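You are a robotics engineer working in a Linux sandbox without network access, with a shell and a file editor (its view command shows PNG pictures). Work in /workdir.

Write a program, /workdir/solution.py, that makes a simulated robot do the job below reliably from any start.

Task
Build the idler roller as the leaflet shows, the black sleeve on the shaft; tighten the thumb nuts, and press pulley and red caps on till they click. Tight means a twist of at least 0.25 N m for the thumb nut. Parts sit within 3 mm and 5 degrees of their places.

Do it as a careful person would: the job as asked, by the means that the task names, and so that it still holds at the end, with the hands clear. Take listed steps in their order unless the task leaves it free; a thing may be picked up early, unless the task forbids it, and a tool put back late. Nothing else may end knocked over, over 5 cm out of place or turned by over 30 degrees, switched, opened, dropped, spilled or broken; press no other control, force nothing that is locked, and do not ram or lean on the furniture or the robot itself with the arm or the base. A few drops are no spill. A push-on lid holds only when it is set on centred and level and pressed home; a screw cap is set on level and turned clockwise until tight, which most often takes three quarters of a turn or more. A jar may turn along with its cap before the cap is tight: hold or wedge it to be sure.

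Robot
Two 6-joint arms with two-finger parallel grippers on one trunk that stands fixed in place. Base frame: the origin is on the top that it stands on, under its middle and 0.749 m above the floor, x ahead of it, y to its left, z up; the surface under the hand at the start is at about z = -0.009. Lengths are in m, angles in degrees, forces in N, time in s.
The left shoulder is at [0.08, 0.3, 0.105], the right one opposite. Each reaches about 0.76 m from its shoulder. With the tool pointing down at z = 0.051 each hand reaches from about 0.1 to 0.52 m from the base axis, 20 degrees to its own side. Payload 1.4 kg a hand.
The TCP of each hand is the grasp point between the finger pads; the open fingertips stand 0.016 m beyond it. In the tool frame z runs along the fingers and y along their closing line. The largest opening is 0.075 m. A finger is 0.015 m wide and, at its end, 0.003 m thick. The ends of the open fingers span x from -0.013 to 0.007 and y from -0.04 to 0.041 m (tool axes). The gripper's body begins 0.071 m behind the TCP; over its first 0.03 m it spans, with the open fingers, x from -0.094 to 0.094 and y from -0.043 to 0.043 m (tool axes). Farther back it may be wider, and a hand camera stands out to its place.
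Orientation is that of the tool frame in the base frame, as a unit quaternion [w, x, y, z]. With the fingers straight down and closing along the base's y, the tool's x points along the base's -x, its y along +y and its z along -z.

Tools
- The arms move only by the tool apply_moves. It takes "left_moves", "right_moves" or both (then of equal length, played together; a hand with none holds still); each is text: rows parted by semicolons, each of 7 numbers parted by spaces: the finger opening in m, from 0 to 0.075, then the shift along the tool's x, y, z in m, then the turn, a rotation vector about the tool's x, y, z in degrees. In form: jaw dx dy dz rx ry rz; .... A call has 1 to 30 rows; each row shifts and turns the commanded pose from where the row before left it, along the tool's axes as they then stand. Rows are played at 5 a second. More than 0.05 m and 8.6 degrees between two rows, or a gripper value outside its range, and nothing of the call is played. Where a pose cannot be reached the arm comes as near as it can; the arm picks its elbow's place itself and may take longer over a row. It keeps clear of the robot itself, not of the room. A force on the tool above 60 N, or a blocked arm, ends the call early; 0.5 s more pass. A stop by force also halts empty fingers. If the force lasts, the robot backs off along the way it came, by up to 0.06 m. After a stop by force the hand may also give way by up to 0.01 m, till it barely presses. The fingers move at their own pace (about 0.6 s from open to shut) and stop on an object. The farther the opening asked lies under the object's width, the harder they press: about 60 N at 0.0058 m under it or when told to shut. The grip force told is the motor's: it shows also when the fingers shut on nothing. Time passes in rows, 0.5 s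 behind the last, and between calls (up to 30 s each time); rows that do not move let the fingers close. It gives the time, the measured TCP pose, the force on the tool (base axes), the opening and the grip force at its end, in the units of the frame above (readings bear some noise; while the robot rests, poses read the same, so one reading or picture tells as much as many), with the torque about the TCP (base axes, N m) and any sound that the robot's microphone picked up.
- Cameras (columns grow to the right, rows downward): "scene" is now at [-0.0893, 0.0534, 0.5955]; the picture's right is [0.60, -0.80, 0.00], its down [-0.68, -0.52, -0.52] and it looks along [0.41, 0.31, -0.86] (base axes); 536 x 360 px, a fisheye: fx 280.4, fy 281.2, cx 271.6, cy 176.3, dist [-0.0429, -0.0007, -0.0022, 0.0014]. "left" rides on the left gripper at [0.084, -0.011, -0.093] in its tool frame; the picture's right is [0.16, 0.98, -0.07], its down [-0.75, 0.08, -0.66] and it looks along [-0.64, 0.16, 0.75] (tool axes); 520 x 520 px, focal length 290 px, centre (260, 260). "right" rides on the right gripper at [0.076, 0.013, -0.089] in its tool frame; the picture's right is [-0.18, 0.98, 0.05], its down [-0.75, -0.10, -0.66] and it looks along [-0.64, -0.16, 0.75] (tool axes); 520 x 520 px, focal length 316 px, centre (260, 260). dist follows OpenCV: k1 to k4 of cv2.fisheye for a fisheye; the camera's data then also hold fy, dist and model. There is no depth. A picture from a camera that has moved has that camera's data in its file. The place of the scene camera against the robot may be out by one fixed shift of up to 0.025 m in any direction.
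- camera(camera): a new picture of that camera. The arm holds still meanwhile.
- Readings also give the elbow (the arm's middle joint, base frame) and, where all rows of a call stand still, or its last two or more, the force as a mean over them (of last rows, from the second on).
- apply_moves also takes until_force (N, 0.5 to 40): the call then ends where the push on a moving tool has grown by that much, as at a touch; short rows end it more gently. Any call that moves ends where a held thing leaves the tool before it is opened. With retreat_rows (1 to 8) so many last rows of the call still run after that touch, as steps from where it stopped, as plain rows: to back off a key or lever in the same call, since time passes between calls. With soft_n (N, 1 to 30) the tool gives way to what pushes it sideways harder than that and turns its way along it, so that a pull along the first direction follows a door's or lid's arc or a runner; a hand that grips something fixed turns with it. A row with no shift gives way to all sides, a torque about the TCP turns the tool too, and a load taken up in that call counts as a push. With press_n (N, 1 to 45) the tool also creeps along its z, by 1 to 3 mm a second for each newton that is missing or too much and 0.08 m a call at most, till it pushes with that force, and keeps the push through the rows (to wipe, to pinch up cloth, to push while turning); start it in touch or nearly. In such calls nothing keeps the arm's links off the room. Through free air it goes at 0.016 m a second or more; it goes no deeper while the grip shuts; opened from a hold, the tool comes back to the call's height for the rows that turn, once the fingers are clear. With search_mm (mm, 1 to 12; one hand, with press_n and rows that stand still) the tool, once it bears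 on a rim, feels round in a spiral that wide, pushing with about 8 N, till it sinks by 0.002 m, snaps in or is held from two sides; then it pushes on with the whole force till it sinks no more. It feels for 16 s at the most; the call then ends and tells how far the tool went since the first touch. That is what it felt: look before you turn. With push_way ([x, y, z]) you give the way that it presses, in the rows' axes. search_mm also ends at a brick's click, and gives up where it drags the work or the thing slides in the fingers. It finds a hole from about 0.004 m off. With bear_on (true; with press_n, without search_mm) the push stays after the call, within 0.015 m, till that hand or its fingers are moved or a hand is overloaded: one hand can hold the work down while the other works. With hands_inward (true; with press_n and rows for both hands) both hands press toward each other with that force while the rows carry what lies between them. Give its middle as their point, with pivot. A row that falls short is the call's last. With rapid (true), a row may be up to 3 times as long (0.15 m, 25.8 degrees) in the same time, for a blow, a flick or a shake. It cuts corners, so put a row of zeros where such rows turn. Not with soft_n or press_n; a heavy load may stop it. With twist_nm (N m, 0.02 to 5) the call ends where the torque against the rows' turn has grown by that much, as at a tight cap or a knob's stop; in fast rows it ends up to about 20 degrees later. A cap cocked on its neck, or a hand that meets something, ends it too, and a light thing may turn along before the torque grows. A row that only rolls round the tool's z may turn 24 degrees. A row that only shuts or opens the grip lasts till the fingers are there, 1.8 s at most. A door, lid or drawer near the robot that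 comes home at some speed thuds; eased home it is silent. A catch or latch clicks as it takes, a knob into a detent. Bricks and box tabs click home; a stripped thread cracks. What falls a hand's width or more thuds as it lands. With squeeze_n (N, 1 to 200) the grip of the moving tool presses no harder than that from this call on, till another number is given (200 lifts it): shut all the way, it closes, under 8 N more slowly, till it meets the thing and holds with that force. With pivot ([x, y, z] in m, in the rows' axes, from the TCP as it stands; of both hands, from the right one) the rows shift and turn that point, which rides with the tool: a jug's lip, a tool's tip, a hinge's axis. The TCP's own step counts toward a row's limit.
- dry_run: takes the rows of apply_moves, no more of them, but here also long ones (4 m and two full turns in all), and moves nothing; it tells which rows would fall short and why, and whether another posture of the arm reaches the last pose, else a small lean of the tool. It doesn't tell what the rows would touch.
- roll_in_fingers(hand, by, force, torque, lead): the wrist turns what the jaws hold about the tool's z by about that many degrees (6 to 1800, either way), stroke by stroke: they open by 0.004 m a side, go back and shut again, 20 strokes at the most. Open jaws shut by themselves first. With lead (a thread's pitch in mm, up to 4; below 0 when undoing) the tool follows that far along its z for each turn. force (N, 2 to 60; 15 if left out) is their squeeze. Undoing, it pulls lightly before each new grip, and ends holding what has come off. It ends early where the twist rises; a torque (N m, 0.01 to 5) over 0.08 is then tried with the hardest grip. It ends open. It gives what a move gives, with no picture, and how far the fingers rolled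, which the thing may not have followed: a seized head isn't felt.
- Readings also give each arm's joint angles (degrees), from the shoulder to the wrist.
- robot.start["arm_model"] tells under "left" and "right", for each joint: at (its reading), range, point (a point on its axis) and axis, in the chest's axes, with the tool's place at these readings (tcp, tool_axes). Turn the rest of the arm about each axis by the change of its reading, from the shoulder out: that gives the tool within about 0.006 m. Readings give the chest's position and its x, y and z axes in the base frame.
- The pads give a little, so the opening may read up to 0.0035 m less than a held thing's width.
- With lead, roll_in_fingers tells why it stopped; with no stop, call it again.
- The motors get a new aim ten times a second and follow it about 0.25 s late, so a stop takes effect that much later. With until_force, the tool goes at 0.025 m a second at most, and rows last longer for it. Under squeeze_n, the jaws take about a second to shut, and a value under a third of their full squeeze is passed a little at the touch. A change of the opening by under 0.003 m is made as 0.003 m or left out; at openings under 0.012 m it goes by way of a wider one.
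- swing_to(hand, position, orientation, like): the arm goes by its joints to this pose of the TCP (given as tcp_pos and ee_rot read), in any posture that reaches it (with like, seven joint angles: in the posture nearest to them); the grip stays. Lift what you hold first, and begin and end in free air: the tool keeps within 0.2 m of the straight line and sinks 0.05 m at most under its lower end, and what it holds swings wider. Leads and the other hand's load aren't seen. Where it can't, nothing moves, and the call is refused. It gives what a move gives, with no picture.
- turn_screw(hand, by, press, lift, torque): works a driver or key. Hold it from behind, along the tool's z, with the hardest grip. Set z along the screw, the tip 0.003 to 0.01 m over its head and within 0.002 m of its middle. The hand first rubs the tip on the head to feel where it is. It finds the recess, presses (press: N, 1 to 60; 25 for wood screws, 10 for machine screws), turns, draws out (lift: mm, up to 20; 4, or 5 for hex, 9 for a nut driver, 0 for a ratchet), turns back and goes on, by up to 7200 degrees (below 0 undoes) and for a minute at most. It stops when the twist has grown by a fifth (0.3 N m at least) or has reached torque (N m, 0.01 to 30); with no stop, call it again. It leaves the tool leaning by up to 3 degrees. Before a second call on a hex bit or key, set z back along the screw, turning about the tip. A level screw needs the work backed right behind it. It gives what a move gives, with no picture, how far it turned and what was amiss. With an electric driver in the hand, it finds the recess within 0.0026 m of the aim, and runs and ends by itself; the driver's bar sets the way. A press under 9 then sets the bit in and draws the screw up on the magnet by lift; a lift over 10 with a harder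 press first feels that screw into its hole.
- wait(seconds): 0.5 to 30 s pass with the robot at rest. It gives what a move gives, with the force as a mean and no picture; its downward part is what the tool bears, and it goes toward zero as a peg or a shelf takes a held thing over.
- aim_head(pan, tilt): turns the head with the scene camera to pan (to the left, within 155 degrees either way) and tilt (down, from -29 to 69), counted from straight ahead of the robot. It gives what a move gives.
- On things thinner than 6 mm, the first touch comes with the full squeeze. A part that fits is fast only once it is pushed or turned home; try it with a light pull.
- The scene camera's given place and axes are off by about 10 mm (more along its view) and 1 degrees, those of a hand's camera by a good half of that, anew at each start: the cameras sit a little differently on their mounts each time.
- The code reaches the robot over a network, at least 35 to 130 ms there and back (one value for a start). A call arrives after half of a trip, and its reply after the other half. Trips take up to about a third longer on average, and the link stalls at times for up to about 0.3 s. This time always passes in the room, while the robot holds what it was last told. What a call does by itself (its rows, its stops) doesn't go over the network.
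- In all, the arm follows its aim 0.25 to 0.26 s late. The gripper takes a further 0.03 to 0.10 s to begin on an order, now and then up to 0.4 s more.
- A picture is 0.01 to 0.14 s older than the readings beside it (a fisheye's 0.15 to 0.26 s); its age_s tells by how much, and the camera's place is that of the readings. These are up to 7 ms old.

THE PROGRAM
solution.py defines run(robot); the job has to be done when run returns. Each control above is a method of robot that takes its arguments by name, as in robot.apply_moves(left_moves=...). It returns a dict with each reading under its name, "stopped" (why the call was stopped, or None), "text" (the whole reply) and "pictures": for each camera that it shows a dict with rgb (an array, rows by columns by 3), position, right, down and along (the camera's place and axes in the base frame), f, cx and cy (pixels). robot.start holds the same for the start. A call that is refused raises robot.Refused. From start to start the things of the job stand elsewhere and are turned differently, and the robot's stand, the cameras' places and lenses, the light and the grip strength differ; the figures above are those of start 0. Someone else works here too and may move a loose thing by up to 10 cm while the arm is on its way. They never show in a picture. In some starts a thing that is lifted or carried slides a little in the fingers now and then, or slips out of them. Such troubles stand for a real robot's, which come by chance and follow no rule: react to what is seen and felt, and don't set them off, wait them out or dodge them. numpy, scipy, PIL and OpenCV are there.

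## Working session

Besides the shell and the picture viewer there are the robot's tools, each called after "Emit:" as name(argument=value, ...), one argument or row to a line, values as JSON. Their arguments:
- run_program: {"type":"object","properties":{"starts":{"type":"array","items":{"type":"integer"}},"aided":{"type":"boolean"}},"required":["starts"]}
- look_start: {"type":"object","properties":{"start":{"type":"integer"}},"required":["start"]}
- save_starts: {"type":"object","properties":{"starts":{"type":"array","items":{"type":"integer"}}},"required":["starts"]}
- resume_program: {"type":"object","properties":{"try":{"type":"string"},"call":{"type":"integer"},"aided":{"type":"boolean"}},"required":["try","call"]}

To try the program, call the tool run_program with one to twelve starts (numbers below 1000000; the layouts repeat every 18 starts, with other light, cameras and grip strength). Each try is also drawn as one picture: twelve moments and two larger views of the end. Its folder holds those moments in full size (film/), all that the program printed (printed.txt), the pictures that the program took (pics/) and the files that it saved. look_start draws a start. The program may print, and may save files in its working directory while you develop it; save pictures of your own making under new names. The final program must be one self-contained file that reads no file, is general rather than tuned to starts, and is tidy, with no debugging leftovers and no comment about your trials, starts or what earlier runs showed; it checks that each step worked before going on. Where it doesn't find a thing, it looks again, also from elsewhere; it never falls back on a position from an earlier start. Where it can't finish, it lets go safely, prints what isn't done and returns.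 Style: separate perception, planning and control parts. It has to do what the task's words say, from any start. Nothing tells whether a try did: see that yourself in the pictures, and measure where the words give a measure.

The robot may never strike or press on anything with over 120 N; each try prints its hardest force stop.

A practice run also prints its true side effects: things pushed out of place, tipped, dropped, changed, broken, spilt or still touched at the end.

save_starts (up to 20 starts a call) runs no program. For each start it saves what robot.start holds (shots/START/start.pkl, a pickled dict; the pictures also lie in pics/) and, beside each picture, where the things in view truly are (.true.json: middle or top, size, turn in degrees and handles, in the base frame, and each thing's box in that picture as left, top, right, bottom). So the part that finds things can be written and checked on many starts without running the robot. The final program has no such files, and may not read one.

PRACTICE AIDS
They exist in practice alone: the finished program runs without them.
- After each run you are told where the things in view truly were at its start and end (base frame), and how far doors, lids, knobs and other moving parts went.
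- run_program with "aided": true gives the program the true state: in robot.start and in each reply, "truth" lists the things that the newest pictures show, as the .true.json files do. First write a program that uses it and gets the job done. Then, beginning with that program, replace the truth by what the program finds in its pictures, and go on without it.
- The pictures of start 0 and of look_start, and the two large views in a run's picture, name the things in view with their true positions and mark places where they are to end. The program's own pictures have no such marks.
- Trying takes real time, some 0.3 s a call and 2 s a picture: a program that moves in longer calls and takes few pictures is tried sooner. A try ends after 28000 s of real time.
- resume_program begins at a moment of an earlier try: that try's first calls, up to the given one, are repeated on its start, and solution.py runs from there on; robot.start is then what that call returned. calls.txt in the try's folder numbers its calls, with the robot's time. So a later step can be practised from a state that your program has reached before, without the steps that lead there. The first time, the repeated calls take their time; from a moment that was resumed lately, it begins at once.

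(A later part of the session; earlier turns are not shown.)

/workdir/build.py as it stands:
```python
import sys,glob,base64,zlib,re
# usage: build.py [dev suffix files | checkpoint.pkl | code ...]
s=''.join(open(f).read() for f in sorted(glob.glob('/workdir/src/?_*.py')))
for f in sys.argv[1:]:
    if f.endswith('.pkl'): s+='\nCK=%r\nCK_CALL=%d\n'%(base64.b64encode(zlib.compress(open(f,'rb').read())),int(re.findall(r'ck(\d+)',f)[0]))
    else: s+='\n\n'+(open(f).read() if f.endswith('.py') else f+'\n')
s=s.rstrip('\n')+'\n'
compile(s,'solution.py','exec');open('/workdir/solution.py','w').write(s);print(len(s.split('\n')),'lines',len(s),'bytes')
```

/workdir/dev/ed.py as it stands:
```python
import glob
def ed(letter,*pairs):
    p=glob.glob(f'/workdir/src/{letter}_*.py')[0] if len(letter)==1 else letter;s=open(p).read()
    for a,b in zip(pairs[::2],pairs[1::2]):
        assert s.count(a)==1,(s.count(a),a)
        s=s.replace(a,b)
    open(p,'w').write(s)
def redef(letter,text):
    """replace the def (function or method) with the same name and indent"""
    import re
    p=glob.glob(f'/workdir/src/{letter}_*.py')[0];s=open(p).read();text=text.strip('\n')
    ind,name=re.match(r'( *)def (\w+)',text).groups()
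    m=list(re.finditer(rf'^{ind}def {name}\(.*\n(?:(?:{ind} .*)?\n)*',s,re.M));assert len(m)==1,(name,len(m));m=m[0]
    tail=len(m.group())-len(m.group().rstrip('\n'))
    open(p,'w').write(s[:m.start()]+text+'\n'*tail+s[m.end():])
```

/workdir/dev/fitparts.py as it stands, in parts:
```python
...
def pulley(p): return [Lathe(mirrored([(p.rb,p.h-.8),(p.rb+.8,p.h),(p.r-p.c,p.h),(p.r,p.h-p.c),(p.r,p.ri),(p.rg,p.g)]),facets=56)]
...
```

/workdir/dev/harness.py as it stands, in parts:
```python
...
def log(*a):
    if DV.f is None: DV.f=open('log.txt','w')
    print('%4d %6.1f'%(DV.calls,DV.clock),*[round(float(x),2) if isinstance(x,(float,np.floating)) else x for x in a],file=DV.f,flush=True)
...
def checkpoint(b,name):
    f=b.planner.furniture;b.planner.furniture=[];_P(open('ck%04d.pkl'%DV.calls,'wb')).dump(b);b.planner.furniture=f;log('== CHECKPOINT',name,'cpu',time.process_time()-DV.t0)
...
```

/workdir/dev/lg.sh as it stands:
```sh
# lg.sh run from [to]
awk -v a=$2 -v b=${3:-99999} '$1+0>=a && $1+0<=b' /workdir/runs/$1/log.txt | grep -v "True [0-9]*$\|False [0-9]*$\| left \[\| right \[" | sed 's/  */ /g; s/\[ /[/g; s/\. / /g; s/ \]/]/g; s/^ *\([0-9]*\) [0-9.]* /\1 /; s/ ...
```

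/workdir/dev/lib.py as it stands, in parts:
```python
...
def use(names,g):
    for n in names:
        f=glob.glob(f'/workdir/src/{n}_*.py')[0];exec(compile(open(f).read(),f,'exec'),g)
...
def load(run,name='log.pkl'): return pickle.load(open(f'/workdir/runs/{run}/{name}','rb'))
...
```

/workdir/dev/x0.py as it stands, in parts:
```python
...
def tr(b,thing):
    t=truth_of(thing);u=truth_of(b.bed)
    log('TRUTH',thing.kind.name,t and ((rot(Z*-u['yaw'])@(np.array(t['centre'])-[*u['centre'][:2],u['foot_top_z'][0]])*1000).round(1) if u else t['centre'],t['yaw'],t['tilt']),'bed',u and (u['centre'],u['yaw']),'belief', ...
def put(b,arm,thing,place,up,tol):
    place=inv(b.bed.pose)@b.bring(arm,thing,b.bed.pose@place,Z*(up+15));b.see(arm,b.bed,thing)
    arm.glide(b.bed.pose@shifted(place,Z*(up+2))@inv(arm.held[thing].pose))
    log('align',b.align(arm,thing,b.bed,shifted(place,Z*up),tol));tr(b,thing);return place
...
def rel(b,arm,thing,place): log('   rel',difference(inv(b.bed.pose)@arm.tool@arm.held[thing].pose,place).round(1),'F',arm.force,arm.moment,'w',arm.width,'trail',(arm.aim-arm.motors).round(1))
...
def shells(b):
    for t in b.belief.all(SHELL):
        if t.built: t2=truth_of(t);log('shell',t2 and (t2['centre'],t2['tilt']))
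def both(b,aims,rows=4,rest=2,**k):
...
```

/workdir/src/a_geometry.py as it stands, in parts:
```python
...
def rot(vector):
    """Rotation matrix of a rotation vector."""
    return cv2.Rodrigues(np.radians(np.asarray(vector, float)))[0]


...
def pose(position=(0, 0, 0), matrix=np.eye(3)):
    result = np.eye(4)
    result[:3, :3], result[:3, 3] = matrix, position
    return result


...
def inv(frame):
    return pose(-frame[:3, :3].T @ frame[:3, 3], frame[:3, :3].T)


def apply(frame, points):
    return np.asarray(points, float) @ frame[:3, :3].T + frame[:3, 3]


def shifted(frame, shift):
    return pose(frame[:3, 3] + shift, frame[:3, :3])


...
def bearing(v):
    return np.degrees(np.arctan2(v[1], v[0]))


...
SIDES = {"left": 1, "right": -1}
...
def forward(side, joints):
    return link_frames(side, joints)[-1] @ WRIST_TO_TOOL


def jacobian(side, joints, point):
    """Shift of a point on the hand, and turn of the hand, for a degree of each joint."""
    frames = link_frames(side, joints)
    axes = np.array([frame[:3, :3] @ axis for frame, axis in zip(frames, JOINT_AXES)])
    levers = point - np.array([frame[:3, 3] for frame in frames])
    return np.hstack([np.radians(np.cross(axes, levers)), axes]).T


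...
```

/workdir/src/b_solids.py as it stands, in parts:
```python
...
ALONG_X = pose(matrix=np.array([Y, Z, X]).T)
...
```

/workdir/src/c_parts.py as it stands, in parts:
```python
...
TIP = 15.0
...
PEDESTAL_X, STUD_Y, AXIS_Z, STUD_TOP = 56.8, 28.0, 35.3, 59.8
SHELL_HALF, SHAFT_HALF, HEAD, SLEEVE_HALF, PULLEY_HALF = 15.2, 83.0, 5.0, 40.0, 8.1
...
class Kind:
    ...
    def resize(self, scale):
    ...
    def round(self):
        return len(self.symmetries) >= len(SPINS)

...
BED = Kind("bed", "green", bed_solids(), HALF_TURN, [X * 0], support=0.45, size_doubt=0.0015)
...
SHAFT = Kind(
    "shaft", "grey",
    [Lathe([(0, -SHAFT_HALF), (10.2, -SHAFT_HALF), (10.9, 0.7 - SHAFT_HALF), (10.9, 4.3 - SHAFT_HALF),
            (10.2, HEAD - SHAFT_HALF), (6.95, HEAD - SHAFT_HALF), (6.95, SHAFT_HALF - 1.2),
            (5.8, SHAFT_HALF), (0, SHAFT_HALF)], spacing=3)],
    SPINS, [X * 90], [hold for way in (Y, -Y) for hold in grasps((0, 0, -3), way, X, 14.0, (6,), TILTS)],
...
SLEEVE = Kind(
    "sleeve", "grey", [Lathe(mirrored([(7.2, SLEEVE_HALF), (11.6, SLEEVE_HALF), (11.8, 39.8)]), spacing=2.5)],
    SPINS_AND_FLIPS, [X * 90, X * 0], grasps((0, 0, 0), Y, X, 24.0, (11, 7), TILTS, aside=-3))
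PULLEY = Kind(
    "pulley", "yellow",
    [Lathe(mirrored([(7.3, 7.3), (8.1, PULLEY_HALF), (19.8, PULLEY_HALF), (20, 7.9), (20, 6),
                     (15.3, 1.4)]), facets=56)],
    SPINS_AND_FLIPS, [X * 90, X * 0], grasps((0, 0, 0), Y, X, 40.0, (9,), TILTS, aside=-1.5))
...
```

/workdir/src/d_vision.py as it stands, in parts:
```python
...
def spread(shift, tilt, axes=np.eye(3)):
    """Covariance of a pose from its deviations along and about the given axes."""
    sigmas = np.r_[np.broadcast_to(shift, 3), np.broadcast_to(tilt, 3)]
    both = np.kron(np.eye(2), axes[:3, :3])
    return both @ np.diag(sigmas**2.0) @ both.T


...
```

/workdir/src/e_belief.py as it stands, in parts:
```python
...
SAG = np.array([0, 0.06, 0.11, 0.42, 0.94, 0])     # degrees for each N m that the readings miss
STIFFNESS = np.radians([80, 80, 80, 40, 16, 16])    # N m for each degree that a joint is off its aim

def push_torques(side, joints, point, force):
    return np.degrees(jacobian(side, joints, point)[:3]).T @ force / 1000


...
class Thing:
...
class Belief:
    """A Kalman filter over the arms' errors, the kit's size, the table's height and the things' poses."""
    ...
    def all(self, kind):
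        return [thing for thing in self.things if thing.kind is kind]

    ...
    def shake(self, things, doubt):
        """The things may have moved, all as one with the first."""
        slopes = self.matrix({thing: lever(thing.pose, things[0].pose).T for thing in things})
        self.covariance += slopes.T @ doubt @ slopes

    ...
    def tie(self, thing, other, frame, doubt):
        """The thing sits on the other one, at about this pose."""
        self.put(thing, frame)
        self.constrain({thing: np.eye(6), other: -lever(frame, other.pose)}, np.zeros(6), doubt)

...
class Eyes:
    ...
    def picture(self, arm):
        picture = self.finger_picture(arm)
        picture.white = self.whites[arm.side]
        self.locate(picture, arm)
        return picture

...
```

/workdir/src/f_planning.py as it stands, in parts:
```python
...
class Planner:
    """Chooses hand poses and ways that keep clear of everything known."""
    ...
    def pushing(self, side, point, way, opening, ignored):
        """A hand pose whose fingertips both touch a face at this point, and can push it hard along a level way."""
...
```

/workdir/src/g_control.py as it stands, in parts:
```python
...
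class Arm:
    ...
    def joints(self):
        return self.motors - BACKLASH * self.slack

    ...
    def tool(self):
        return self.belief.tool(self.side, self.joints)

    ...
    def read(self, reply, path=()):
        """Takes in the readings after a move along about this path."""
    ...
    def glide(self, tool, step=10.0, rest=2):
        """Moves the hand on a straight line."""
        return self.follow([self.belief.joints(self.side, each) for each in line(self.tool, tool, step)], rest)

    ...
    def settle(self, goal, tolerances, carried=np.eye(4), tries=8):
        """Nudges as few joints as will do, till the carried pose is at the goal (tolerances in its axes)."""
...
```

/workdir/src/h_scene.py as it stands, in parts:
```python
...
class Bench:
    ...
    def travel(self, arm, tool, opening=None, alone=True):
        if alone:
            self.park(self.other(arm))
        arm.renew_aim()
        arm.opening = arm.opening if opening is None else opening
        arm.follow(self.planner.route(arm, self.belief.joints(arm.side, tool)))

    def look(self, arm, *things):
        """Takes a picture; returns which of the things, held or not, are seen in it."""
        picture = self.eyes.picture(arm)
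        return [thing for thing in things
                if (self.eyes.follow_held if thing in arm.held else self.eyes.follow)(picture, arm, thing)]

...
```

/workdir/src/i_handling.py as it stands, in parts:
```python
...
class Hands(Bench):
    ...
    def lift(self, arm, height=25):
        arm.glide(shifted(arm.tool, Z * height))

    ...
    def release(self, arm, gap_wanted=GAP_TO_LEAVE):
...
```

```bash
cd /workdir && sh dev/lg.sh 031_start8 348 | sed 's/ belief.*//'
```

```text
349 rel [8.4 -1.5 -0.5 1.6 -1.1 -0.4] F [0.1 -3.1 1.4] [0.07 -0.01 -0.02] w 37.4 trail [0.2 1.5 0.2 -0.6 1.9 -0.5]
350 rel [8.4 -1.5 -0.5 1.6 -1.1 -0.4] F [-1.1 -3.1 1.9] [0.04 -0.02 0.02] w 37.4 trail [0.2 1.6 0.2 -0.6 1.9 -0.5]
351 rel [8.6 -1.6 -0.6 1.6 -1.1 -0.4] F [0.5 -3.3 1.6] [0.08 0.01 -0.06] w 37.4 trail [0.2 1.7 0.2 -0.5 1.9 -0.5]
352 TRUTH pulley (array([93., -2., 34.]), -170.0, 91) bed ([0.3, 0.084, 0.025], -90.0)
352 TRUTH shaft (array([6., -1., 34.]), 180.0, 90) bed ([0.3, 0.084, 0.025], -90.0)
353 4 L [1.1 4.2 1.1] [0.1 -0 0.1 -0.4 0 0.2] [0 -0.1 -0.1 -0 0 0]
353 rel [8.4 -1.5 -0.4 1.6 -1.1 -0.4] F [0.1 -2.4 0.2] [0.05 -0.01 -0.03] w 37.4 trail [0.6 0.4 -0.4 -1.5 2 -0]
354 TRUTH pulley (array([93., -2., 34.]), -170.0, 91) bed ([0.3, 0.084, 0.025], -90.0)
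354 TRUTH shaft (array([6., -1., 34.]), 180.0, 90) bed ([0.3, 0.084, 0.025], -90.0)
355 8 L [0.5 6 0.6] [0 0 0.1 -0.3 -0 0.4] [0.1 -0.1 -0 -0.1 0 -0]
355 rel [8.3 -1.6 -0.3 1.6 -1.1 -0.4] F [1 -4.5 1.2] [-0.05 0 -0.03] w 37.4 trail [1.2 0.3 -1.2 -2.9 3.8 0]
356 TRUTH pulley (array([93., -2., 34.]), -170.0, 91) bed ([0.3, 0.084, 0.025], -90.0)
356 TRUTH shaft (array([6., -1., 34.]), 180.0, 90) bed ([0.3, 0.084, 0.025], -90.0)
357 12 L [-0.3 6.8 2] [-0.1 -0 0.2 -0.4 -0.1 0.2] [0.1 -0.1 -0.3 0.1 0.1 0]
357 rel [7.5 -1.3 0.6 1.7 -1 -0.3] F [1.9 -6.3 -2] [0.08 0.03 -0.06] w 37.4 trail [1.9 0.1 -1.8 -4.5 5.5 -0]
358 TRUTH pulley (array([93., -2., 35.]), -170.0, 91) bed ([0.3, 0.084, 0.025], -90.0)
358 TRUTH shaft (array([6., -1., 34.]), 180.0, 90) bed ([0.3, 0.084, 0.025], -90.0)
359 16 L [2.3 12.5 1] [-0.5 -0 0.8 -2 -0.4 1.6] [1 -0.1 -0.7 -0.5 1.6 0.1]
359 rel [-1.9 -6.3 2.3 1.2 0.5 0.7] F [0.9 -8.7 -1.9] [0.02 0.02 -0.07] w 37.4 trail [1.7 -0.1 -2.2 -5.4 5.9 -0.1]
360 TRUTH pulley (array([80.1, -0.2, 37]), 177.0, 90) bed ([0.296, 0.081, 0.025], -92.0)
360 TRUTH shaft (array([6 , -0.8, 36]), 178.0, 89) bed ([0.296, 0.081, 0.025], -92.0)
361 22 L [0.6 12.1 1.2] [-0.7 -0 0.7 -1.8 -0.5 1.5] [1 -0.1 -0.9 -0.4 1.8 0.1]
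361 rel [-3 -6.7 2.9 1.1 0.8 0.8] F [1.9 -10.9 -2.5] [0.12 -0.04 0.01] w 37.4 trail [2.7 -0.4 -3.3 -7.7 8.5 -0.1]
362 TRUTH pulley (array([79.1, -1.2, 37]), 178.0, 90) bed ([0.296, 0.08, 0.025], -92.0)
362 TRUTH shaft (array([5 , -0.8, 36]), 178.0, 89) bed ([0.296, 0.08, 0.025], -92.0)
363 28 L [1.4 15.6 1.4] [-1.4 0 0.7 -1.8 -0.6 1.5] [1.3 -0.1 -1.3 0.7 1.9 -0.4]
363 rel [-2.4 -9.8 4.8 0.6 0.4 0.8] F [1.6 -16.3 -4.6] [-0.09 -0.11 -0.23] w 37.4 trail [3.4 -0.6 -4.1 -11 11.1 0.4]
364 TRUTH pulley (array([79.1, -2.2, 39]), -176.0, 91) bed ([0.294, 0.078, 0.025], -92.0)
364 TRUTH shaft (array([6 , -0.8, 36]), 178.0, 88) bed ([0.294, 0.078, 0.025], -92.0)
365 34 L [0.7 19.1 0.5] [-2 -0.3 1.7 -3.2 -0.9 2.4] [1.5 -0.1 -2.3 2.7 2.1 -0.9]
365 rel [-0.9 -14 8.9 -0.2 -0.4 0.5] F [2.9 -17.1 -2.7] [-0.21 -0.15 -0.34] w 37.4 trail [4.2 -0.9 -4.4 -15.2 13.7 0.9]
366 TRUTH pulley (array([77.1, -4.7, 43]), -170.0, 92) bed ([0.291, 0.074, 0.025], -91.0)
366 TRUTH shaft (array([5.1, -2.9, 39]), 179.0, 87) bed ([0.291, 0.074, 0.025], -91.0)
367 40 L [1.8 21.6 0.4] [-2.8 -0.3 1.9 -3.3 -1.1 2.5] [1.7 -0.1 -2.7 3.9 2.2 -1]
367 rel [0.5 -16.9 10.9 -0.7 -0.9 0.6] F [1.5 -23.1 -5.4] [-0.2 -0.14 -0.4] w 37.4 trail [5 -1.2 -5.2 -18.6 16.4 1]
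368 TRUTH pulley (array([77.1, -4.7, 44]), -166.0, 92) bed ([0.288, 0.071, 0.025], -91.0)
368 TRUTH shaft (array([5 , -1.9, 39]), 179.0, 86) bed ([0.288, 0.071, 0.025], -91.0)
368 shell ([0.287, 0.016, 0.024], 1)
368 shell ([0.289, 0.126, 0.024], 2)
368 scale 95.7 table -2.86
368 END cpu 0.49
```

```bash
cd /workdir && cat > /tmp/k.py <<'E'
exec(open('/workdir/dev/lib.py').read());use('abcde',globals())
import re
R={r['call']:r for r in pickle.load(open('runs/031_start8/pics.pkl','rb'))}
for l in open('runs/031_start8/log.txt'):
    if ' rel ' in l:
        c=int(l.split()[0]);v=[np.array(x.split(),float) for x in re.findall(r'\[(.*?)\]',l)]
        if c+1 not in R: continue
        q=R[c+1]['joints'];J=jacobian('right',q,forward('right',q)[:3,3])
        tau=-(np.degrees(J[:3]).T@v[1]/1000+J[3:].T@v[2]);print(c,q.round(0),tau.round(2),v[3],(tau/np.radians(v[3]+1e-9)).clip(-999,999).round(0))
E
python /tmp/k.py; tail -3 runs/031_start8/calls.txt | cut -c1-600
```

```text
351 [ 53.  25.   4. -37.   5.  40.] [ 1.    0.47 -0.26 -0.5   0.38  0.05] [ 0.2  1.7  0.2 -0.5  1.9 -0.5] [286.  16. -76.  58.  12.  -5.]
353 [ 53.  25.   4. -37.   5.  40.] [ 0.64 -0.01 -0.48 -0.41  0.25  0.03] [ 0.6  0.4 -0.4 -1.5  2.  -0. ] [ 61.  -1.  68.  15.   7. 999.]
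355 [ 53.  25.   4. -37.   5.  40.] [ 1.4   0.19 -0.66 -0.76  0.65 -0.01] [ 1.2  0.3 -1.2 -2.9  3.8  0. ] [  67.   36.   32.   15.   10. -999.]
357 [ 53.  25.   3. -37.   5.  40.] [ 2.13 -0.94 -1.64 -0.91  0.81  0.  ] [ 1.9  0.1 -1.8 -4.5  5.5 -0. ] [  64. -536.   52.   12.    8.  999.]
359 [ 54.  25.   3. -38.   6.  40.] [ 2.39 -1.11 -2.46 -1.6   0.97  0.06] [ 1.7 -0.1 -2.2 -5.4  5.9 -0.1] [ 81. 638.  64.  17.   9. -35.]
361 [ 54.  25.   3. -38.   6.  40.] [ 3.13 -1.29 -2.85 -1.78  1.29 -0.06] [ 2.7 -0.4 -3.3 -7.7  8.5 -0.1] [ 66. 185.  50.  13.   9.  36.]
363 [ 54.  25.   2. -37.   6.  40.] [ 4.5  -2.45 -4.88 -3.03  1.99  0.19] [  3.4  -0.6  -4.1 -11.   11.1   0.4] [ 76. 234.  68.  16.  10.  27.]
365 [ 54.  25.   1. -35.   7.  39.] [ 5.12 -1.77 -4.39 -3.07  2.36  0.23] [  4.2  -0.9  -4.4 -15.2  13.7   0.9] [ 70. 113.  57.  12.  10.  15.]
367 [ 54.  25.   1. -33.   7.  39.] [ 6.05 -3.03 -6.73 -4.46  2.73  0.37] [  5.   -1.2  -5.2 -18.6  16.4   1. ] [ 69. 145.  74.  14.  10.  21.]
366 504.9 s camera
367 506.7 s apply_moves
368 506.9 s camera
```

```bash
cd /workdir && python - <<'E'
exec(open('/workdir/dev/ed.py').read())
ed('e','np.radians([80, 80, 80, 40, 16, 16])','np.radians([72, 80, 72, 14, 10, 10])')
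E
cat > dev/x6.py <<'E'
def main(b):
    B=b.belief;s=B.scale;shaft,sleeve,pulley=(B.all(k)[0] for k in (SHAFT,SLEEVE,PULLEY));L,R=b.arms['left'],b.arms['right']
    place=b.place;way=b.bed.pose[:3,0];side=b.bed.pose[:3,1]
    def show(): b.eyes.picture(R);tr(b,pulley);tr(b,shaft)
    base={a:a.motors for a in (L,R)};pt={L:apply(L.tool,[1,0,TIP]),R:pulley.middle}
    def aim(a,F): return base[a]+push_torques(a.side,base[a]+B.values[a.side,'offsets'],pt[a],F)*(1/STIFFNESS+SAG)
    x0=R.tool[:3,3]@way
    for y,z in ((0,0),(3,0),(3,-3),(0,-4),(-3,-3),(-3,0)):
        r=both(b,{L:aim(L,way*4),R:aim(R,-way*4+side*y+Z*z)});log(y,z,'L',L.force);rel(b,R,pulley,place)
        if R.tool[:3,3]@way<x0-3: break
    show()
    for F in (5,6,7,8,10,0):
        r=both(b,{L:aim(L,way*F-Z),R:aim(R,-way*F-Z*2)}) if F else both(b,{a:a.motors for a in (L,R)});log(F,'L',L.force);rel(b,R,pulley,place);show()
    b.release(R,10);show();b.lift(R,40);show();shells(b);checkpoint(b,'released')
E
python build.py dev/harness.py dev/x0.py dev/x6.py runs/030_start8/ck0348.pkl
```

```text
1954 lines 299673 bytes
```

Emit:
resume_program(
  try="030_start8",
  call=348,
  aided=true,
)

```text
start 8: the program ran to its end; ended at 507 s after 19 calls; force stops 0; side effects: idler shaft is still touched; picture: runs/032_start8/film.png
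truly, at the start (base frame, m): bearing bed middle [0.3, 0.084, 0.025], turned -90.0 degrees; bearing shell middle [0.231, 0.367, 0.007], turned -153.0 degrees; bearing shell middle [0.259, 0.305, 0.007], turned -6.0 degrees; idler shaft middle [0.393, 0.401, 0.015], turned 5.0 degrees; roller sleeve middle [0.322, 0.443, 0.019], turned -175.0 degrees; bearing cap middle [0.39, -0.19, 0.012], turned 44.0 degrees; bearing cap middle [0.377, -0.274, 0.012], turned -126.0 degrees; belt pulley middle [0.329, 0.336, 0.019], turned 5.0 degrees; nipple cap middle [0.352, -0.316, 0.006], turned -104.0 degrees; thumb nut middle [0.328, -0.148, 0.01], turned 164.0 degrees; thumb nut middle [0.296, -0.209, 0.01], turned 166.0 degrees; nipple cap middle [0.378, -0.336, 0.006], turned 92.0 degrees; thumb nut middle [0.281, -0.265, 0.01], turned -167.0 degrees; thumb nut middle [0.264, -0.339, 0.01], turned -18.0 degrees; idler cap tray middle [0.338, -0.268, 0.003], turned -106.0 degrees; idler shaft tray middle [0.311, 0.393, 0.008], turned -85.0 degrees
truly, at the end (base frame, m): bearing bed middle [0.299, 0.083, 0.025], turned -90.0 degrees; bearing shell middle [0.299, 0.028, 0.023], turned 90.0 degrees; bearing shell middle [0.3, 0.138, 0.023], turned 90.0 degrees; bearing shell middle [0.232, 0.367, 0.007], turned -153.0 degrees; bearing shell middle [0.259, 0.305, 0.007], turned -6.0 degrees; idler shaft middle [0.299, 0.078, 0.03], turned 180.0 degrees; roller sleeve middle [0.299, 0.082, 0.03], turned 180.0 degrees; bearing cap middle [0.39, -0.19, 0.012], turned 44.0 degrees; bearing cap middle [0.377, -0.274, 0.012], turned -126.0 degrees; belt pulley middle [0.299, 0.002, 0.03], turned 180.0 degrees; thumb nut middle [0.328, -0.148, 0.01], turned 164.0 degrees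; thumb nut middle [0.296, -0.209, 0.01], turned 166.0 degrees; thumb nut middle [0.281, -0.265, 0.01], turned -167.0 degrees; thumb nut middle [0.264, -0.339, 0.01], turned -18.0 degrees; idler shaft tray middle [0.311, 0.393, 0.008], turned -85.0 degrees; idler roller leaflet middle [0.58, 0.078, 0.129], turned -92.0 degrees
```

```bash
cd /workdir && sh dev/lg.sh 032_start8 348 | sed 's/ belief.*//; s/array//'
```

```text
349 0 0 L [1.1 4.1 -0.7]
349 rel [8.2 -1.4 0.1 1.7 -1 -0.4] F [0.8 -5.3 0.4] [0.02 0.06 -0.06] w 37.4 trail [0.7 -0.2 -0.8 -3.5 2.7 -0.1]
350 3 0 L [-0.3 1.6 -1.3]
350 rel [-0 3.5 0.2 2.7 1 -0.3] F [-1.7 -1.4 -1.8] [-0.02 0.04 0] w 37.4 trail [0.1 -0.3 -1.3 -3.2 -0.6 0.6]
351 TRUTH pulley (([82., 1., 34.]), 168.0, 89) bed ([0.3, 0.084, 0.025], -90.0)
351 TRUTH shaft (([6., -0., 34.]), -180.0, 90) bed ([0.3, 0.084, 0.025], -90.0)
352 5 L [-0.9 4.5 0.8]
352 rel [-1.2 2 0.2 2.4 1.2 -0.1] F [1.4 -3.9 0.4] [0.08 0.08 0.02] w 37.4 trail [0.7 0.3 -0.6 -2.2 2.6 -0.1]
353 TRUTH pulley (([82., 1., 34.]), 168.0, 89) bed ([0.3, 0.084, 0.025], -90.0)
353 TRUTH shaft (([6., -0., 34.]), -180.0, 90) bed ([0.3, 0.084, 0.025], -90.0)
354 6 L [1.2 5.2 -0.1]
354 rel [-1.4 2 0.1 2.4 1.2 -0.1] F [0.6 -4.5 0] [0 0.06 0.01] w 37.4 trail [0.9 0.3 -0.9 -3 3.2 -0.1]
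355 TRUTH pulley (([82., 1., 34.]), 168.0, 89) bed ([0.3, 0.084, 0.025], -90.0)
355 TRUTH shaft (([6., -0., 34.]), -180.0, 90) bed ([0.3, 0.084, 0.025], -90.0)
356 7 L [1.9 9 -0.8]
356 rel [-1.7 1.8 0.1 2.4 1.2 -0.1] F [1.1 -4.8 -0.5] [0.04 0.04 0.02] w 37.4 trail [1 0.3 -1.1 -3.9 3.9 -0.1]
357 TRUTH pulley (([82., 1., 34.]), 168.0, 89) bed ([0.3, 0.084, 0.025], -90.0)
357 TRUTH shaft (([6., -0., 34.]), -180.0, 90) bed ([0.3, 0.084, 0.025], -90.0)
358 8 L [0.6 8.5 0.3]
358 rel [-2 1.5 0.1 2.4 1.3 -0] F [2.1 -6.2 2.2] [0.14 0.13 0.03] w 37.4 trail [1.2 0.2 -1.3 -4.8 4.5 -0.1]
359 TRUTH pulley (([82., 1., 34.]), 168.0, 89) bed ([0.3, 0.084, 0.025], -90.0)
359 TRUTH shaft (([6., -0., 34.]), -180.0, 90) bed ([0.3, 0.084, 0.025], -90.0)
360 10 L [1.7 11.5 -0.2]
360 rel [-2.5 1.6 0.2 2.4 1.4 -0] F [1 -7.8 0.9] [0.08 0.11 0.09] w 37.4 trail [1.5 0.1 -1.7 -6.5 5.9 -0.2]
361 TRUTH pulley (([82., 1., 34.]), 168.0, 89) bed ([0.3, 0.084, 0.025], -90.0)
361 TRUTH shaft (([6., -0., 34.]), -180.0, 90) bed ([0.3, 0.084, 0.025], -90.0)
362 0 L [-0.3 2.8 -0.1]
362 rel [-1.7 1 0.1 2.3 1.2 0.1] F [0.8 -1.4 -0.6] [0 -0.02 0.01] w 37.4 trail [0.1 0 -0 -0.3 0.2 -0.2]
363 TRUTH pulley (([82., 1., 34.]), 168.0, 89) bed ([0.3, 0.084, 0.025], -90.0)
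363 TRUTH shaft (([6., -0., 34.]), -180.0, 90) bed ([0.3, 0.084, 0.025], -90.0)
365 TRUTH pulley (([82., -0., 34.]), 175.0, 90) bed ([0.299, 0.083, 0.025], -90.0)
365 TRUTH shaft (([5., -0., 34.]), 180.0, 90) bed ([0.299, 0.083, 0.025], -90.0)
367 TRUTH pulley (([81., -0., 34.]), 180.0, 90) bed ([0.299, 0.083, 0.025], -90.0)
367 TRUTH shaft (([5., -0., 34.]), 180.0, 90) bed ([0.299, 0.083, 0.025], -90.0)
367 shell ([0.299, 0.028, 0.023], 0)
367 shell ([0.3, 0.138, 0.023], 1)
367 == CHECKPOINT released cpu 0.37
367 scale 95.7 table -2.86
367 END cpu 0.37
```

```bash
cd /workdir && cat dev/lib.py | head -30; ls dev; python - <<'E'
import pickle
L=pickle.load(open('/workdir/dev/layouts.pkl','rb'))
print(L[0][0])
for k,v in L.items():
    d={t['name']:t for t in v}
    print(k,*['%s %s %d'%(n.split()[-2][:5],[int(x*1000) for x in d[n]['centre'][:2]],d[n]['yaw']) for n in ('bearing bed','idler shaft tray','idler cap tray','idler roller leaflet') if n in d],len(v))
E
```

```text
import glob,pickle,time,sys
def src(*names):
    return ''.join(open(glob.glob(f'/workdir/src/{n}_*.py')[0]).read() for n in names)
def use(names,g):
    for n in names:
        f=glob.glob(f'/workdir/src/{n}_*.py')[0];exec(compile(open(f).read(),f,'exec'),g)
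import numpy as np,cv2
np.set_printoptions(precision=2,suppress=True,linewidth=200)
def load(run,name='log.pkl'): return pickle.load(open(f'/workdir/runs/{run}/{name}','rb'))
def grid(ims,cols,out='/workdir/v/a.png'):
    h=max(i.shape[0] for i in ims);w=max(i.shape[1] for i in ims)
    ims=[cv2.copyMakeBorder(np.ascontiguousarray(i),0,h-i.shape[0],0,w-i.shape[1],0) for i in ims]
    while len(ims)%cols: ims.append(np.zeros_like(ims[0]))
    cv2.imwrite(out,np.vstack([np.hstack(ims[i:i+cols]) for i in range(0,len(ims),cols)])[:,:,::-1])
def overlay(pic,items,size=260,text='',flip=True,gamma=.7,pad=1.25,full=False):
    """items: (shape,pose[,blockers])"""
    U=[]
    for it in items:
        i,_=pic.contour(*it);U.append(pic.trace(it[0],i,it[1])[1])
    u=U[0] if len(U) and len(U[0]) and not full else np.array([[0,0],pic.size]);c=(u.min(0)+u.max(0))/2;r=(u.max(0)-u.min(0)).max()/2*(1 if full else pad)+(0 if full else 4);s=size/2/r*(-1 if flip else 1)
    im=cv2.warpAffine(pic.rgb,np.array([[s,0,size/2-c[0]*s],[0,s,size/2-c[1]*s]]),(size,size),flags=cv2.INTER_CUBIC)
    im=(255*(im/255.)**gamma).astype(np.uint8)
    for u,col in zip(U,[(0,255,0),(255,0,255),(255,255,0),(0,255,255),(255,0,0)]*9):
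        for p in ((u-c)*s+size/2): cv2.circle(im,tuple(np.round(p).astype(int).tolist()),0 if abs(s)<2.5 else 1,col,-1)
    cv2.putText(im,text,(3,13),0,.42,(255,255,255),3);cv2.putText(im,text,(3,13),0,.42,(200,0,0))
    return im
def plot(series,w=500,h=300,title='',xl=None,yl=None,line=False):
    im=np.full((h,w,3),255,np.uint8);X=np.concatenate([np.asarray(s[0],float) for s in series]);Y=np.concatenate([np.asarray(s[1],float) for s in series])
    xl=xl or (X.min()-1e-9,X.max()+1e-9);yl=yl or (Y.min()-1e-9,Y.max()+1e-9)
    px=lambda x,y:(int(40+(x-xl[0])/(xl[1]-xl[0])*(w-50)),int(np.clip(h-20-(y-yl[0])/(yl[1]-yl[0])*(h-40),0,h-1)))
base0.py
bedfits.pkl
collect007.py
conv007.py
ed.py
eng0.py
fing.pkl
fitbed.py
fitbed2.py
fitfing.py
fitfing2.py
fitfing3.py
fitfing4.py
fitparts.py
harness.py
kin0.py
kinerr.py
kinerr2.py
kinpool.py
layouts.pkl
ld.py
lg.sh
lib.py
obs.pkl
show.py
testdet.py
testhead.py
views.pkl
x0.py
x1.py
x2.py
x3.py
x4.py
x4a.py
x5.py
x6.py
{'name': 'bearing bed', 'centre': [0.358, 0.183, 0.019], 'size': [0.188, 0.09, 0.056], 'yaw': -113.0, 'tilt': 0, 'foot_top_z': [-0.009, 0.047], 'box': [0, 0, 236, 205]}
0 beari [358, 183] -113 shaft [407, 443] -100 cap [286, -131] -105 rolle [621, 136] -103 18
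1 beari [316, 326] 106 cap [330, -65] -76 rolle [558, 267] -81 18
2 beari [360, -157] -102 16
3 beari [276, 97] -83 shaft [295, 375] -93 cap [324, -246] -81 16
4 beari [328, 81] -95 shaft [360, 353] -88 17
5 beari [328, 126] -94 shaft [314, 408] -100 cap [394, -157] -67 rolle [613, 203] -82 17
6 beari [365, 18] -117 shaft [439, 374] -111 16
7 beari [337, 106] -99 16
8 beari [300, 84] -90 shaft [311, 393] -85 cap [338, -268] -106 16
9 beari [380, 138] -119 shaft [565, 379] -123 cap [232, -75] -128 16
10 beari [302, 182] -90 16
11 beari [368, -191] 105 16
12 beari [243, -221] -107 shaft [264, 66] -86 cap [230, -522] -99 rolle [505, -395] -94 15
13 beari [306, 54] -99 16
14 beari [314, -187] -90 16
15 beari [326, 137] -97 shaft [340, 419] -97 cap [387, -212] -81 16
16 beari [384, 113] -148 shaft [589, 321] -133 cap [185, -119] -129 16
17 beari [347, 160] -108 cap [173, -86] -123 rolle [590, 42] -123 16
```

```bash
cd /workdir && cat > dev/world.py <<'E'
exec(open('/workdir/dev/lib.py').read());use('abcdef',globals())
LAY=pickle.load(open('/workdir/dev/layouts.pkl','rb'))
def world(k,s=.975):
    B=Belief();B.values['scale'][0]=s;B.resize();t=[t for t in LAY[k] if t['name']=='bearing bed'][0];B.values['table'][0]=t['foot_top_z'][0]*1000
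    bed=Thing(BED,None,True);B.put(bed,pose((t['centre'][0]*1000,t['centre'][1]*1000,B.table),rot(Z*(t['yaw']%180-180))))
    return B,bed,Planner(B,{})
def axis(x,s): return pose((x*s,0,(AXIS_Z-.3)*s))@ALONG_X
E
cat > /tmp/p.py <<'E'
exec(open('/workdir/dev/world.py').read())
for k in range(18):
    B,bed,P=world(k);s=B.scale;way=bed.pose[:3,0];o=[k]
    for side,x,op in (('left',-77,0),('right',93,20)):
        pt=apply(bed.pose@axis(x,s),Z*0);w=way*SIDES[side]
        try: T=P.pushing(side,pt,w,op,[])
        except Trouble: o+=['NONE'];continue
        q=B.joints(side,T);tau=push_torques(side,q,pt,w*48)
        o+=['rise %d yaw %d'%(np.degrees(np.arcsin(-T[2,2])),(bearing(T[:,2])-bearing(w)+180)%360-180),q.astype(int),tau.round().astype(int),'|']
    print(*o)
E
python /tmp/p.py | sed 's/  */ /g'
```

```text
0 rise 25 yaw 30 [ 20 43 5 -22 -62 -12] [-15 3 9 4 -1 0] | rise 14 yaw 50 [ 34 48 0 -74 74 -16] [ 4 -3 -10 -5 -2 0] |
1 rise 14 yaw 30 [ 61 37 26 -20 -68 -41] [-12 3 10 3 1 0] | rise 35 yaw 10 [ 50 67 -57 -41 49 33] [20 -2 -5 -5 4 0] |
2 rise 14 yaw -10 [-29 54 -10 -69 -74 31] [-19 -1 -3 -1 0 1] | rise 35 yaw 0 [-26 23 37 -41 52 -66] [13 1 4 2 3 0] |
3 rise 35 yaw 0 [ 14 6 59 -53 -54 77] [-9 0 2 1 -3 0] | rise 29 yaw 40 [ 26 41 7 -15 54 -111] [13 -1 -4 -2 4 0] |
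4 rise 29 yaw -10 [ 6 28 30 -25 -54 111] [-14 1 3 1 -2 -1] | rise 35 yaw 20 [ 28 21 20 -59 53 34] [11 -2 -8 -5 4 0] |
5 rise 14 yaw 10 [ 14 36 24 -30 -72 -35] [-13 1 5 2 -2 0] | rise 29 yaw 30 [ 31 36 2 -48 60 29] [11 -2 -8 -5 3 0] |
6 rise 35 yaw 0 [ -7 49 -6 -15 -50 77] [-19 1 4 2 -2 0] | rise 25 yaw 40 [ 15 27 22 -53 65 21] [ 6 -2 -10 -5 3 0] |
7 rise 29 yaw -10 [ 10 35 20 -14 -49 101] [-15 1 5 2 -2 -1] | rise 29 yaw 30 [ 29 31 11 -55 60 24] [10 -2 -9 -5 3 0] |
8 rise 35 yaw 0 [ 8 17 46 -50 -54 75] [-12 1 2 1 -3 0] | rise 35 yaw 10 [ 31 12 33 -73 50 37] [12 -2 -8 -5 4 0] |
9 rise 25 yaw 30 [ 10 47 -3 -23 -63 -6] [-17 2 8 4 -1 0] | rise 14 yaw 50 [ 29 42 9 -80 74 -17] [ 3 -3 -11 -5 -2 0] |
10 rise 14 yaw 10 [ 28 38 25 -13 -66 -55] [-12 2 6 2 -2 0] | rise 29 yaw 30 [ 39 40 -4 -51 59 22] [12 -2 -8 -6 3 0] |
11 rise 14 yaw -50 [-35 69 -46 -24 -76 -11] [-8 -3 -6 -5 -2 0] | rise 39 yaw -20 [-23 38 7 -24 46 -33] [16 2 8 4 2 0] |
12 rise 14 yaw -20 [-43 53 -9 -68 -74 30] [-16 -2 -5 -2 1 1] | rise 35 yaw 0 [-59 19 48 -23 36 -32] [ 7 2 10 4 2 0] |
13 rise 20 yaw 20 [ 1 16 52 -92 -68 29] [-14 1 3 1 -3 1] | rise 35 yaw 20 [ 26 12 34 -67 53 31] [ 9 -2 -9 -6 4 0] |
14 rise 14 yaw -30 [-36 51 -6 -68 -74 20] [-12 -2 -7 -3 1 0] | rise 35 yaw 0 [-31 33 26 -21 44 -43] [12 2 8 3 2 0] |
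15 rise 14 yaw 10 [ 16 39 18 -16 -70 -45] [-14 1 5 2 -2 0] | rise 29 yaw 30 [ 33 32 7 -57 59 20] [10 -2 -9 -6 2 0] |
16 rise 20 yaw 60 [ 4 49 -5 -37 -70 5] [-16 3 10 5 0 0] | rise 20 yaw -40 [ 78 43 -1 -50 -69 -12] [-9 -2 -9 -5 -2 0] |
17 rise 14 yaw 30 [ 20 40 17 -28 -73 -23] [-15 2 8 3 0 0] | rise 14 yaw 50 [ 32 52 -12 -41 76 10] [ 6 -3 -9 -5 1 0] |
```

```bash
cd /workdir && cat > dev/x7.py <<'E'
def main(b):
    B=b.belief;s=B.scale;shaft,sleeve,pulley=(B.all(k)[0] for k in (SHAFT,SLEEVE,PULLEY));L,R=b.arms['left'],b.arms['right']
    way=b.bed.pose[:3,0];B.shake([b.bed],spread((1,1,.01),(.01,.01,.5)))
    for t,x in ((shaft,5.5),(sleeve,0),(pulley,85)): B.tie(t,b.bed,b.bed.pose@axis(x,s),spread((.1,.1,2),.05,b.bed.pose@axis(0,s)))
    for arm,t,z,op in ((R,pulley,PULLEY_HALF,20),(L,shaft,-SHAFT_HALF,0)):
        w=way*SIDES[arm.side];T=inv(t.pose)@b.planner.pushing(arm.side,apply(t.pose,Z*z*s)-4*w+Z*(2 if op else 0),w,op,[])
        if arm is L: arm.glide(shifted(arm.tool,-w*15))
        b.travel(arm,shifted(t.pose@T,-w*15+Z*5),op,alone=False);b.look(arm,b.bed,t)
        arm.glide(t.pose@T);b.look(arm,b.bed,t)
        ft=pose(apply(t.pose@T,[1,0,TIP]),b.bed.pose[:3,:3]);c=inv(t.pose@T)@ft
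        arm.settle(shifted(ft,w*2),(1.5,1.2,1.2,2,2,2),c);b.look(arm,b.bed,t);tr(b,t)
    checkpoint(b,'ready')
    def show(): b.eyes.picture(R);tr(b,pulley);tr(b,shaft)
    base={a:B.joints(a.side,shifted(a.tool,way*SIDES[a.side]*2)) for a in (L,R)};pt={a:apply(a.tool,[1,0,TIP]) for a in (L,R)}
    def aim(a,F): return base[a]+push_torques(a.side,base[a]+B.values[a.side,'offsets'],pt[a],F)*(1/STIFFNESS+SAG)
    for F in (4,10,16,22,28,34,40,46):
        r=both(b,{a:aim(a,way*F*SIDES[a.side]-Z*.18*F) for a in (L,R)},rest=3)
        log(F,'L',L.force,L.moment,(L.motors-base[L]).round(1),'R',R.force,R.moment,(R.motors-base[R]).round(1));show()
        if 'snap' in r['text'] or r['stopped']: break
    both(b,{a:aim(a,0*way) for a in (L,R)},rows=10);show()
    for a in (R,L): a.glide(shifted(a.tool,-way*SIDES[a.side]*15))
    show();shells(b);checkpoint(b,'pressed')
E
python build.py dev/harness.py dev/x0.py dev/x7.py runs/032_start8/ck0367.pkl
```

```text
1962 lines 299953 bytes
```

Emit:
resume_program(
  try="032_start8",
  call=367,
  aided=true,
)

```text
start 8: the program ran to its end; ended at 569 s after 46 calls; force stops 0; side effects: idler shell3 is still touched; idler nut0 is still touched; picture: runs/033_start8/film.png
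truly, at the start (base frame, m): bearing bed middle [0.3, 0.084, 0.025], turned -90.0 degrees; bearing shell middle [0.231, 0.367, 0.007], turned -153.0 degrees; bearing shell middle [0.259, 0.305, 0.007], turned -6.0 degrees; idler shaft middle [0.393, 0.401, 0.015], turned 5.0 degrees; roller sleeve middle [0.322, 0.443, 0.019], turned -175.0 degrees; bearing cap middle [0.39, -0.19, 0.012], turned 44.0 degrees; bearing cap middle [0.377, -0.274, 0.012], turned -126.0 degrees; belt pulley middle [0.329, 0.336, 0.019], turned 5.0 degrees; nipple cap middle [0.352, -0.316, 0.006], turned -104.0 degrees; thumb nut middle [0.328, -0.148, 0.01], turned 164.0 degrees; thumb nut middle [0.296, -0.209, 0.01], turned 166.0 degrees; nipple cap middle [0.378, -0.336, 0.006], turned 92.0 degrees; thumb nut middle [0.281, -0.265, 0.01], turned -167.0 degrees; thumb nut middle [0.264, -0.339, 0.01], turned -18.0 degrees; idler cap tray middle [0.338, -0.268, 0.003], turned -106.0 degrees; idler shaft tray middle [0.311, 0.393, 0.008], turned -85.0 degrees
truly, at the end (base frame, m): bearing bed middle [0.299, 0.083, 0.025], turned -90.0 degrees; bearing shell middle [0.299, 0.029, 0.023], turned 90.0 degrees; bearing shell middle [0.3, 0.138, 0.023], turned 90.0 degrees; bearing shell middle [0.231, 0.358, 0.007], turned -152.0 degrees; bearing shell middle [0.259, 0.305, 0.007], turned -4.0 degrees; idler shaft middle [0.299, 0.078, 0.03], turned 180.0 degrees; roller sleeve middle [0.299, 0.083, 0.03], turned 180.0 degrees; bearing cap middle [0.39, -0.19, 0.012], turned 44.0 degrees; bearing cap middle [0.377, -0.274, 0.012], turned -126.0 degrees; belt pulley middle [0.299, 0.006, 0.03], turned 180.0 degrees; thumb nut middle [0.296, -0.209, 0.01], turned 166.0 degrees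; thumb nut middle [0.281, -0.265, 0.01], turned -167.0 degrees; thumb nut middle [0.264, -0.339, 0.01], turned -18.0 degrees; idler shaft tray middle [0.31, 0.386, 0.008], turned -84.0 degrees; idler cap tray middle [0.338, -0.268, 0.003], turned -106.0 degrees; idler roller leaflet middle [0.58, 0.078, 0.129], turned -92.0 degrees
```

```bash
cd /workdir && sh dev/lg.sh 033_start8 367 | sed 's/array//'
```

```text
370 bed s0.75 v0.40 [-0.1 -0.8 -1.4 -0.4 0 0.5] m3
370 pulley s0.79 v1.00 [-0.1 2.2 -1.2 -0.3 0 -0.1] m11
372 bed s0.74 v0.42 [0.3 0.2 0.3 -0 -0.1 -0.2] m1
372 pulley s0.92 v1.00 [-0.4 0 -0.9 -0.1 0 -0.1] m5
377 settle True 5 [-0.4 -0.4 -0.8 -0.3 0.4 -0.3]
378 bed s0.74 v0.42 [-0.4 0.2 -0.1 -0.2 0.1 -0.1] m3
378 pulley NOT SEEN s0.20 v1.00 [-0.2 0.3 -0 -0.1 0 0.2] m1
378 TRUTH pulley (([78., -0., 34.]), 180.0, 90) bed ([0.299, 0.083, 0.025], -90.0) belief [79.43 0.11 33.34]
381 bed s0.82 v0.56 [0.3 -0.3 1.4 -0 -0.5 -0.3] m9
381 shaft s0.74 v0.27 [2.2 1.8 2 -0 0 -0.1] m2
383 bed s0.78 v0.54 [-1 -0 -0.3 0.1 -0.1 -0.2] m6
383 shaft s0.83 v0.26 [2.3 3.4 1.9 -0 -0 -0.1] m1
391 settle False 8 [0.5 3.3 -1 0.7 -0.6 -0.2]
392 bed s0.79 v0.54 [0.3 0 -0.2 0 -0.2 -0.1] m3
392 shaft s0.79 v0.28 [2.3 3.4 1.7 -0 0 -0.1] m1
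392 TRUTH shaft (([5., -0., 34.]), 180.0, 90) bed ([0.299, 0.083, 0.025], -90.0) belief [7.27 0.02 33.49]
392 == CHECKPOINT ready cpu 1.78
393 4 L [2 4 2.] [0.33 0.01 -0.14] [0.2 0.1 -0.2 0.5 0.1 -0.2] R [0 -1.6 -0.3] [-0.06 0 0.03] [0.1 -0.1 0.1 -0.2 0.7 0.2]
394 TRUTH pulley (([77., -0., 34.]), 180.0, 90) bed ([0.299, 0.083, 0.025], -90.0) belief [79.44 0.11 33.33]
394 TRUTH shaft (([5., -0., 34.]), 180.0, 90) bed ([0.299, 0.083, 0.025], -90.0) belief [7.27 0.02 33.49]
395 10 L [3.3 10.1 1.2] [0.4 0.07 -0.25] [0.1 0.1 -0.2 0.6 0.1 -0] R [-0.4 -7.5 0.6] [-0.14 -0.04 0.07] [0.2 -0.1 0.1 -0.5 0.9 -0.1]
396 TRUTH pulley (([77., -0., 34.]), 180.0, 90) bed ([0.299, 0.083, 0.025], -90.0) belief [79.44 0.11 33.33]
396 TRUTH shaft (([5., -0., 34.]), 180.0, 90) bed ([0.299, 0.083, 0.025], -90.0) belief [7.27 0.02 33.49]
397 16 L [1.7 15.6 4.4] [0.62 0.09 -0.23] [0 0.1 -0.2 0.6 -0 0] R [-3 -13.2 0] [-0.15 -0.02 0.08] [0.4 -0.1 0.1 -0.9 1 -0.3]
398 TRUTH pulley (([77., -0., 34.]), -179.0, 91) bed ([0.299, 0.083, 0.025], -90.0) belief [79.44 0.11 33.33]
398 TRUTH shaft (([5., -0., 34.]), 180.0, 90) bed ([0.299, 0.083, 0.025], -90.0) belief [7.27 0.02 33.49]
399 22 L [3.6 21.7 4.8] [0.66 0.09 -0.31] [-0.1 0.1 -0.1 0.4 -0 0.6] R [-0.6 -17.9 1.3] [-0.27 -0.03 0.11] [0.4 -0.2 0.2 -1.2 1.2 -0.8]
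400 TRUTH pulley (([77., -0., 34.]), -178.0, 91) bed ([0.299, 0.083, 0.025], -90.0) belief [79.44 0.11 33.33]
400 TRUTH shaft (([5., -0., 34.]), 180.0, 90) bed ([0.299, 0.083, 0.025], -90.0) belief [7.27 0.02 33.49]
401 28 L [4.5 26.4 6] [0.84 0.14 -0.3] [-0.2 0.1 -0.2 0.5 -0.1 0.5] R [-2.5 -23.1 0.3] [-0.29 -0.08 0.13] [0.6 -0.2 0.2 -1.4 1.4 -0.9]
402 TRUTH pulley (([77., -0., 34.]), -178.0, 91) bed ([0.299, 0.083, 0.025], -90.0) belief [79.44 0.11 33.33]
402 TRUTH shaft (([5., -0., 34.]), 180.0, 90) bed ([0.299, 0.083, 0.025], -90.0) belief [7.27 0.02 33.49]
403 34 L [3.7 32.2 6.4] [0.93 0.14 -0.33] [-0.3 0.1 -0.1 0.3 -0.2 1.1] R [-3.8 -29.2 1.3] [-0.41 -0.08 0.17] [0.7 -0 0.2 -1.4 1.6 -1.4]
404 TRUTH pulley (([77., -0., 34.]), -178.0, 91) bed ([0.299, 0.083, 0.025], -90.0) belief [79.44 0.11 33.33]
404 TRUTH shaft (([5., -0., 34.]), 180.0, 90) bed ([0.299, 0.083, 0.025], -90.0) belief [7.27 0.02 33.49]
405 40 L [3.2 39.1 7.8] [1.03 0.17 -0.28] [-0.4 0.1 0.1 0.1 -0.2 2.1] R [-2 -34.6 1.7] [-0.43 -0.07 0.24] [0.9 -0.1 0.2 -1.7 1.7 -1.8]
406 TRUTH pulley (([77., -0., 34.]), -178.0, 91) bed ([0.299, 0.083, 0.025], -90.0) belief [79.44 0.11 33.33]
406 TRUTH shaft (([5., -0., 34.]), 180.0, 90) bed ([0.299, 0.083, 0.025], -90.0) belief [7.27 0.02 33.49]
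407 46 L [1.7 43.6 9.1] [1.11 0.18 -0.14] [-0.5 0.1 -0.1 0.1 -0.3 2] R [-1.7 -39.1 2.1] [-0.53 -0.14 0.32] [1 -0.2 0.4 -2.3 1.9 -2.3]
408 TRUTH pulley (([77., -0., 34.]), -178.0, 91) bed ([0.299, 0.083, 0.025], -90.0) belief [79.44 0.11 33.33]
408 TRUTH shaft (([5., -0., 34.]), 180.0, 90) bed ([0.299, 0.083, 0.025], -90.0) belief [7.27 0.02 33.49]
410 TRUTH pulley (([77., -0., 34.]), -179.0, 90) bed ([0.299, 0.083, 0.025], -90.0) belief [79.44 0.11 33.33]
410 TRUTH shaft (([5., -0., 34.]), 180.0, 90) bed ([0.299, 0.083, 0.025], -90.0) belief [7.27 0.02 33.49]
413 TRUTH pulley (([77., -0., 34.]), 180.0, 90) bed ([0.299, 0.083, 0.025], -90.0) belief [79.44 0.11 33.33]
413 TRUTH shaft (([5., -0., 34.]), 180.0, 90) bed ([0.299, 0.083, 0.025], -90.0) belief [7.27 0.02 33.49]
413 shell ([0.299, 0.029, 0.023], 0)
413 shell ([0.3, 0.138, 0.023], 0)
413 == CHECKPOINT pressed cpu 2.12
413 scale 95.7 table -2.98
413 END cpu 2.12
```

```bash
cd /workdir && ls runs/033_start8/film; python - <<'E'
import cv2,glob,numpy as np
f=sorted(glob.glob('/workdir/runs/033_start8/film/*'))
im=cv2.imread('/workdir/runs/033_start8/film.png');print(im.shape)
a=cv2.imread([x for x in f if 'scene' in x or True][8]);print(a.shape)
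h,w=a.shape[:2]
a=cv2.resize(a[int(h*.3):int(h*.92),int(w*.12):int(w*.88)],None,fx=1100/(w*.76),fy=1100/(w*.76),interpolation=cv2.INTER_CUBIC)
cv2.imwrite('/workdir/v/a.png',(255*(a/255)**.65).astype(np.uint8))
E
```

```text
00_487s.png
01_487s.png
02_514s.png
03_514s.png
04_514s.png
05_514s.png
06_541s.png
07_541s.png
08_541s.png
09_541s.png
10_569s.png
11_569s.png
(1000, 1280, 3)
(400, 640, 3)
```

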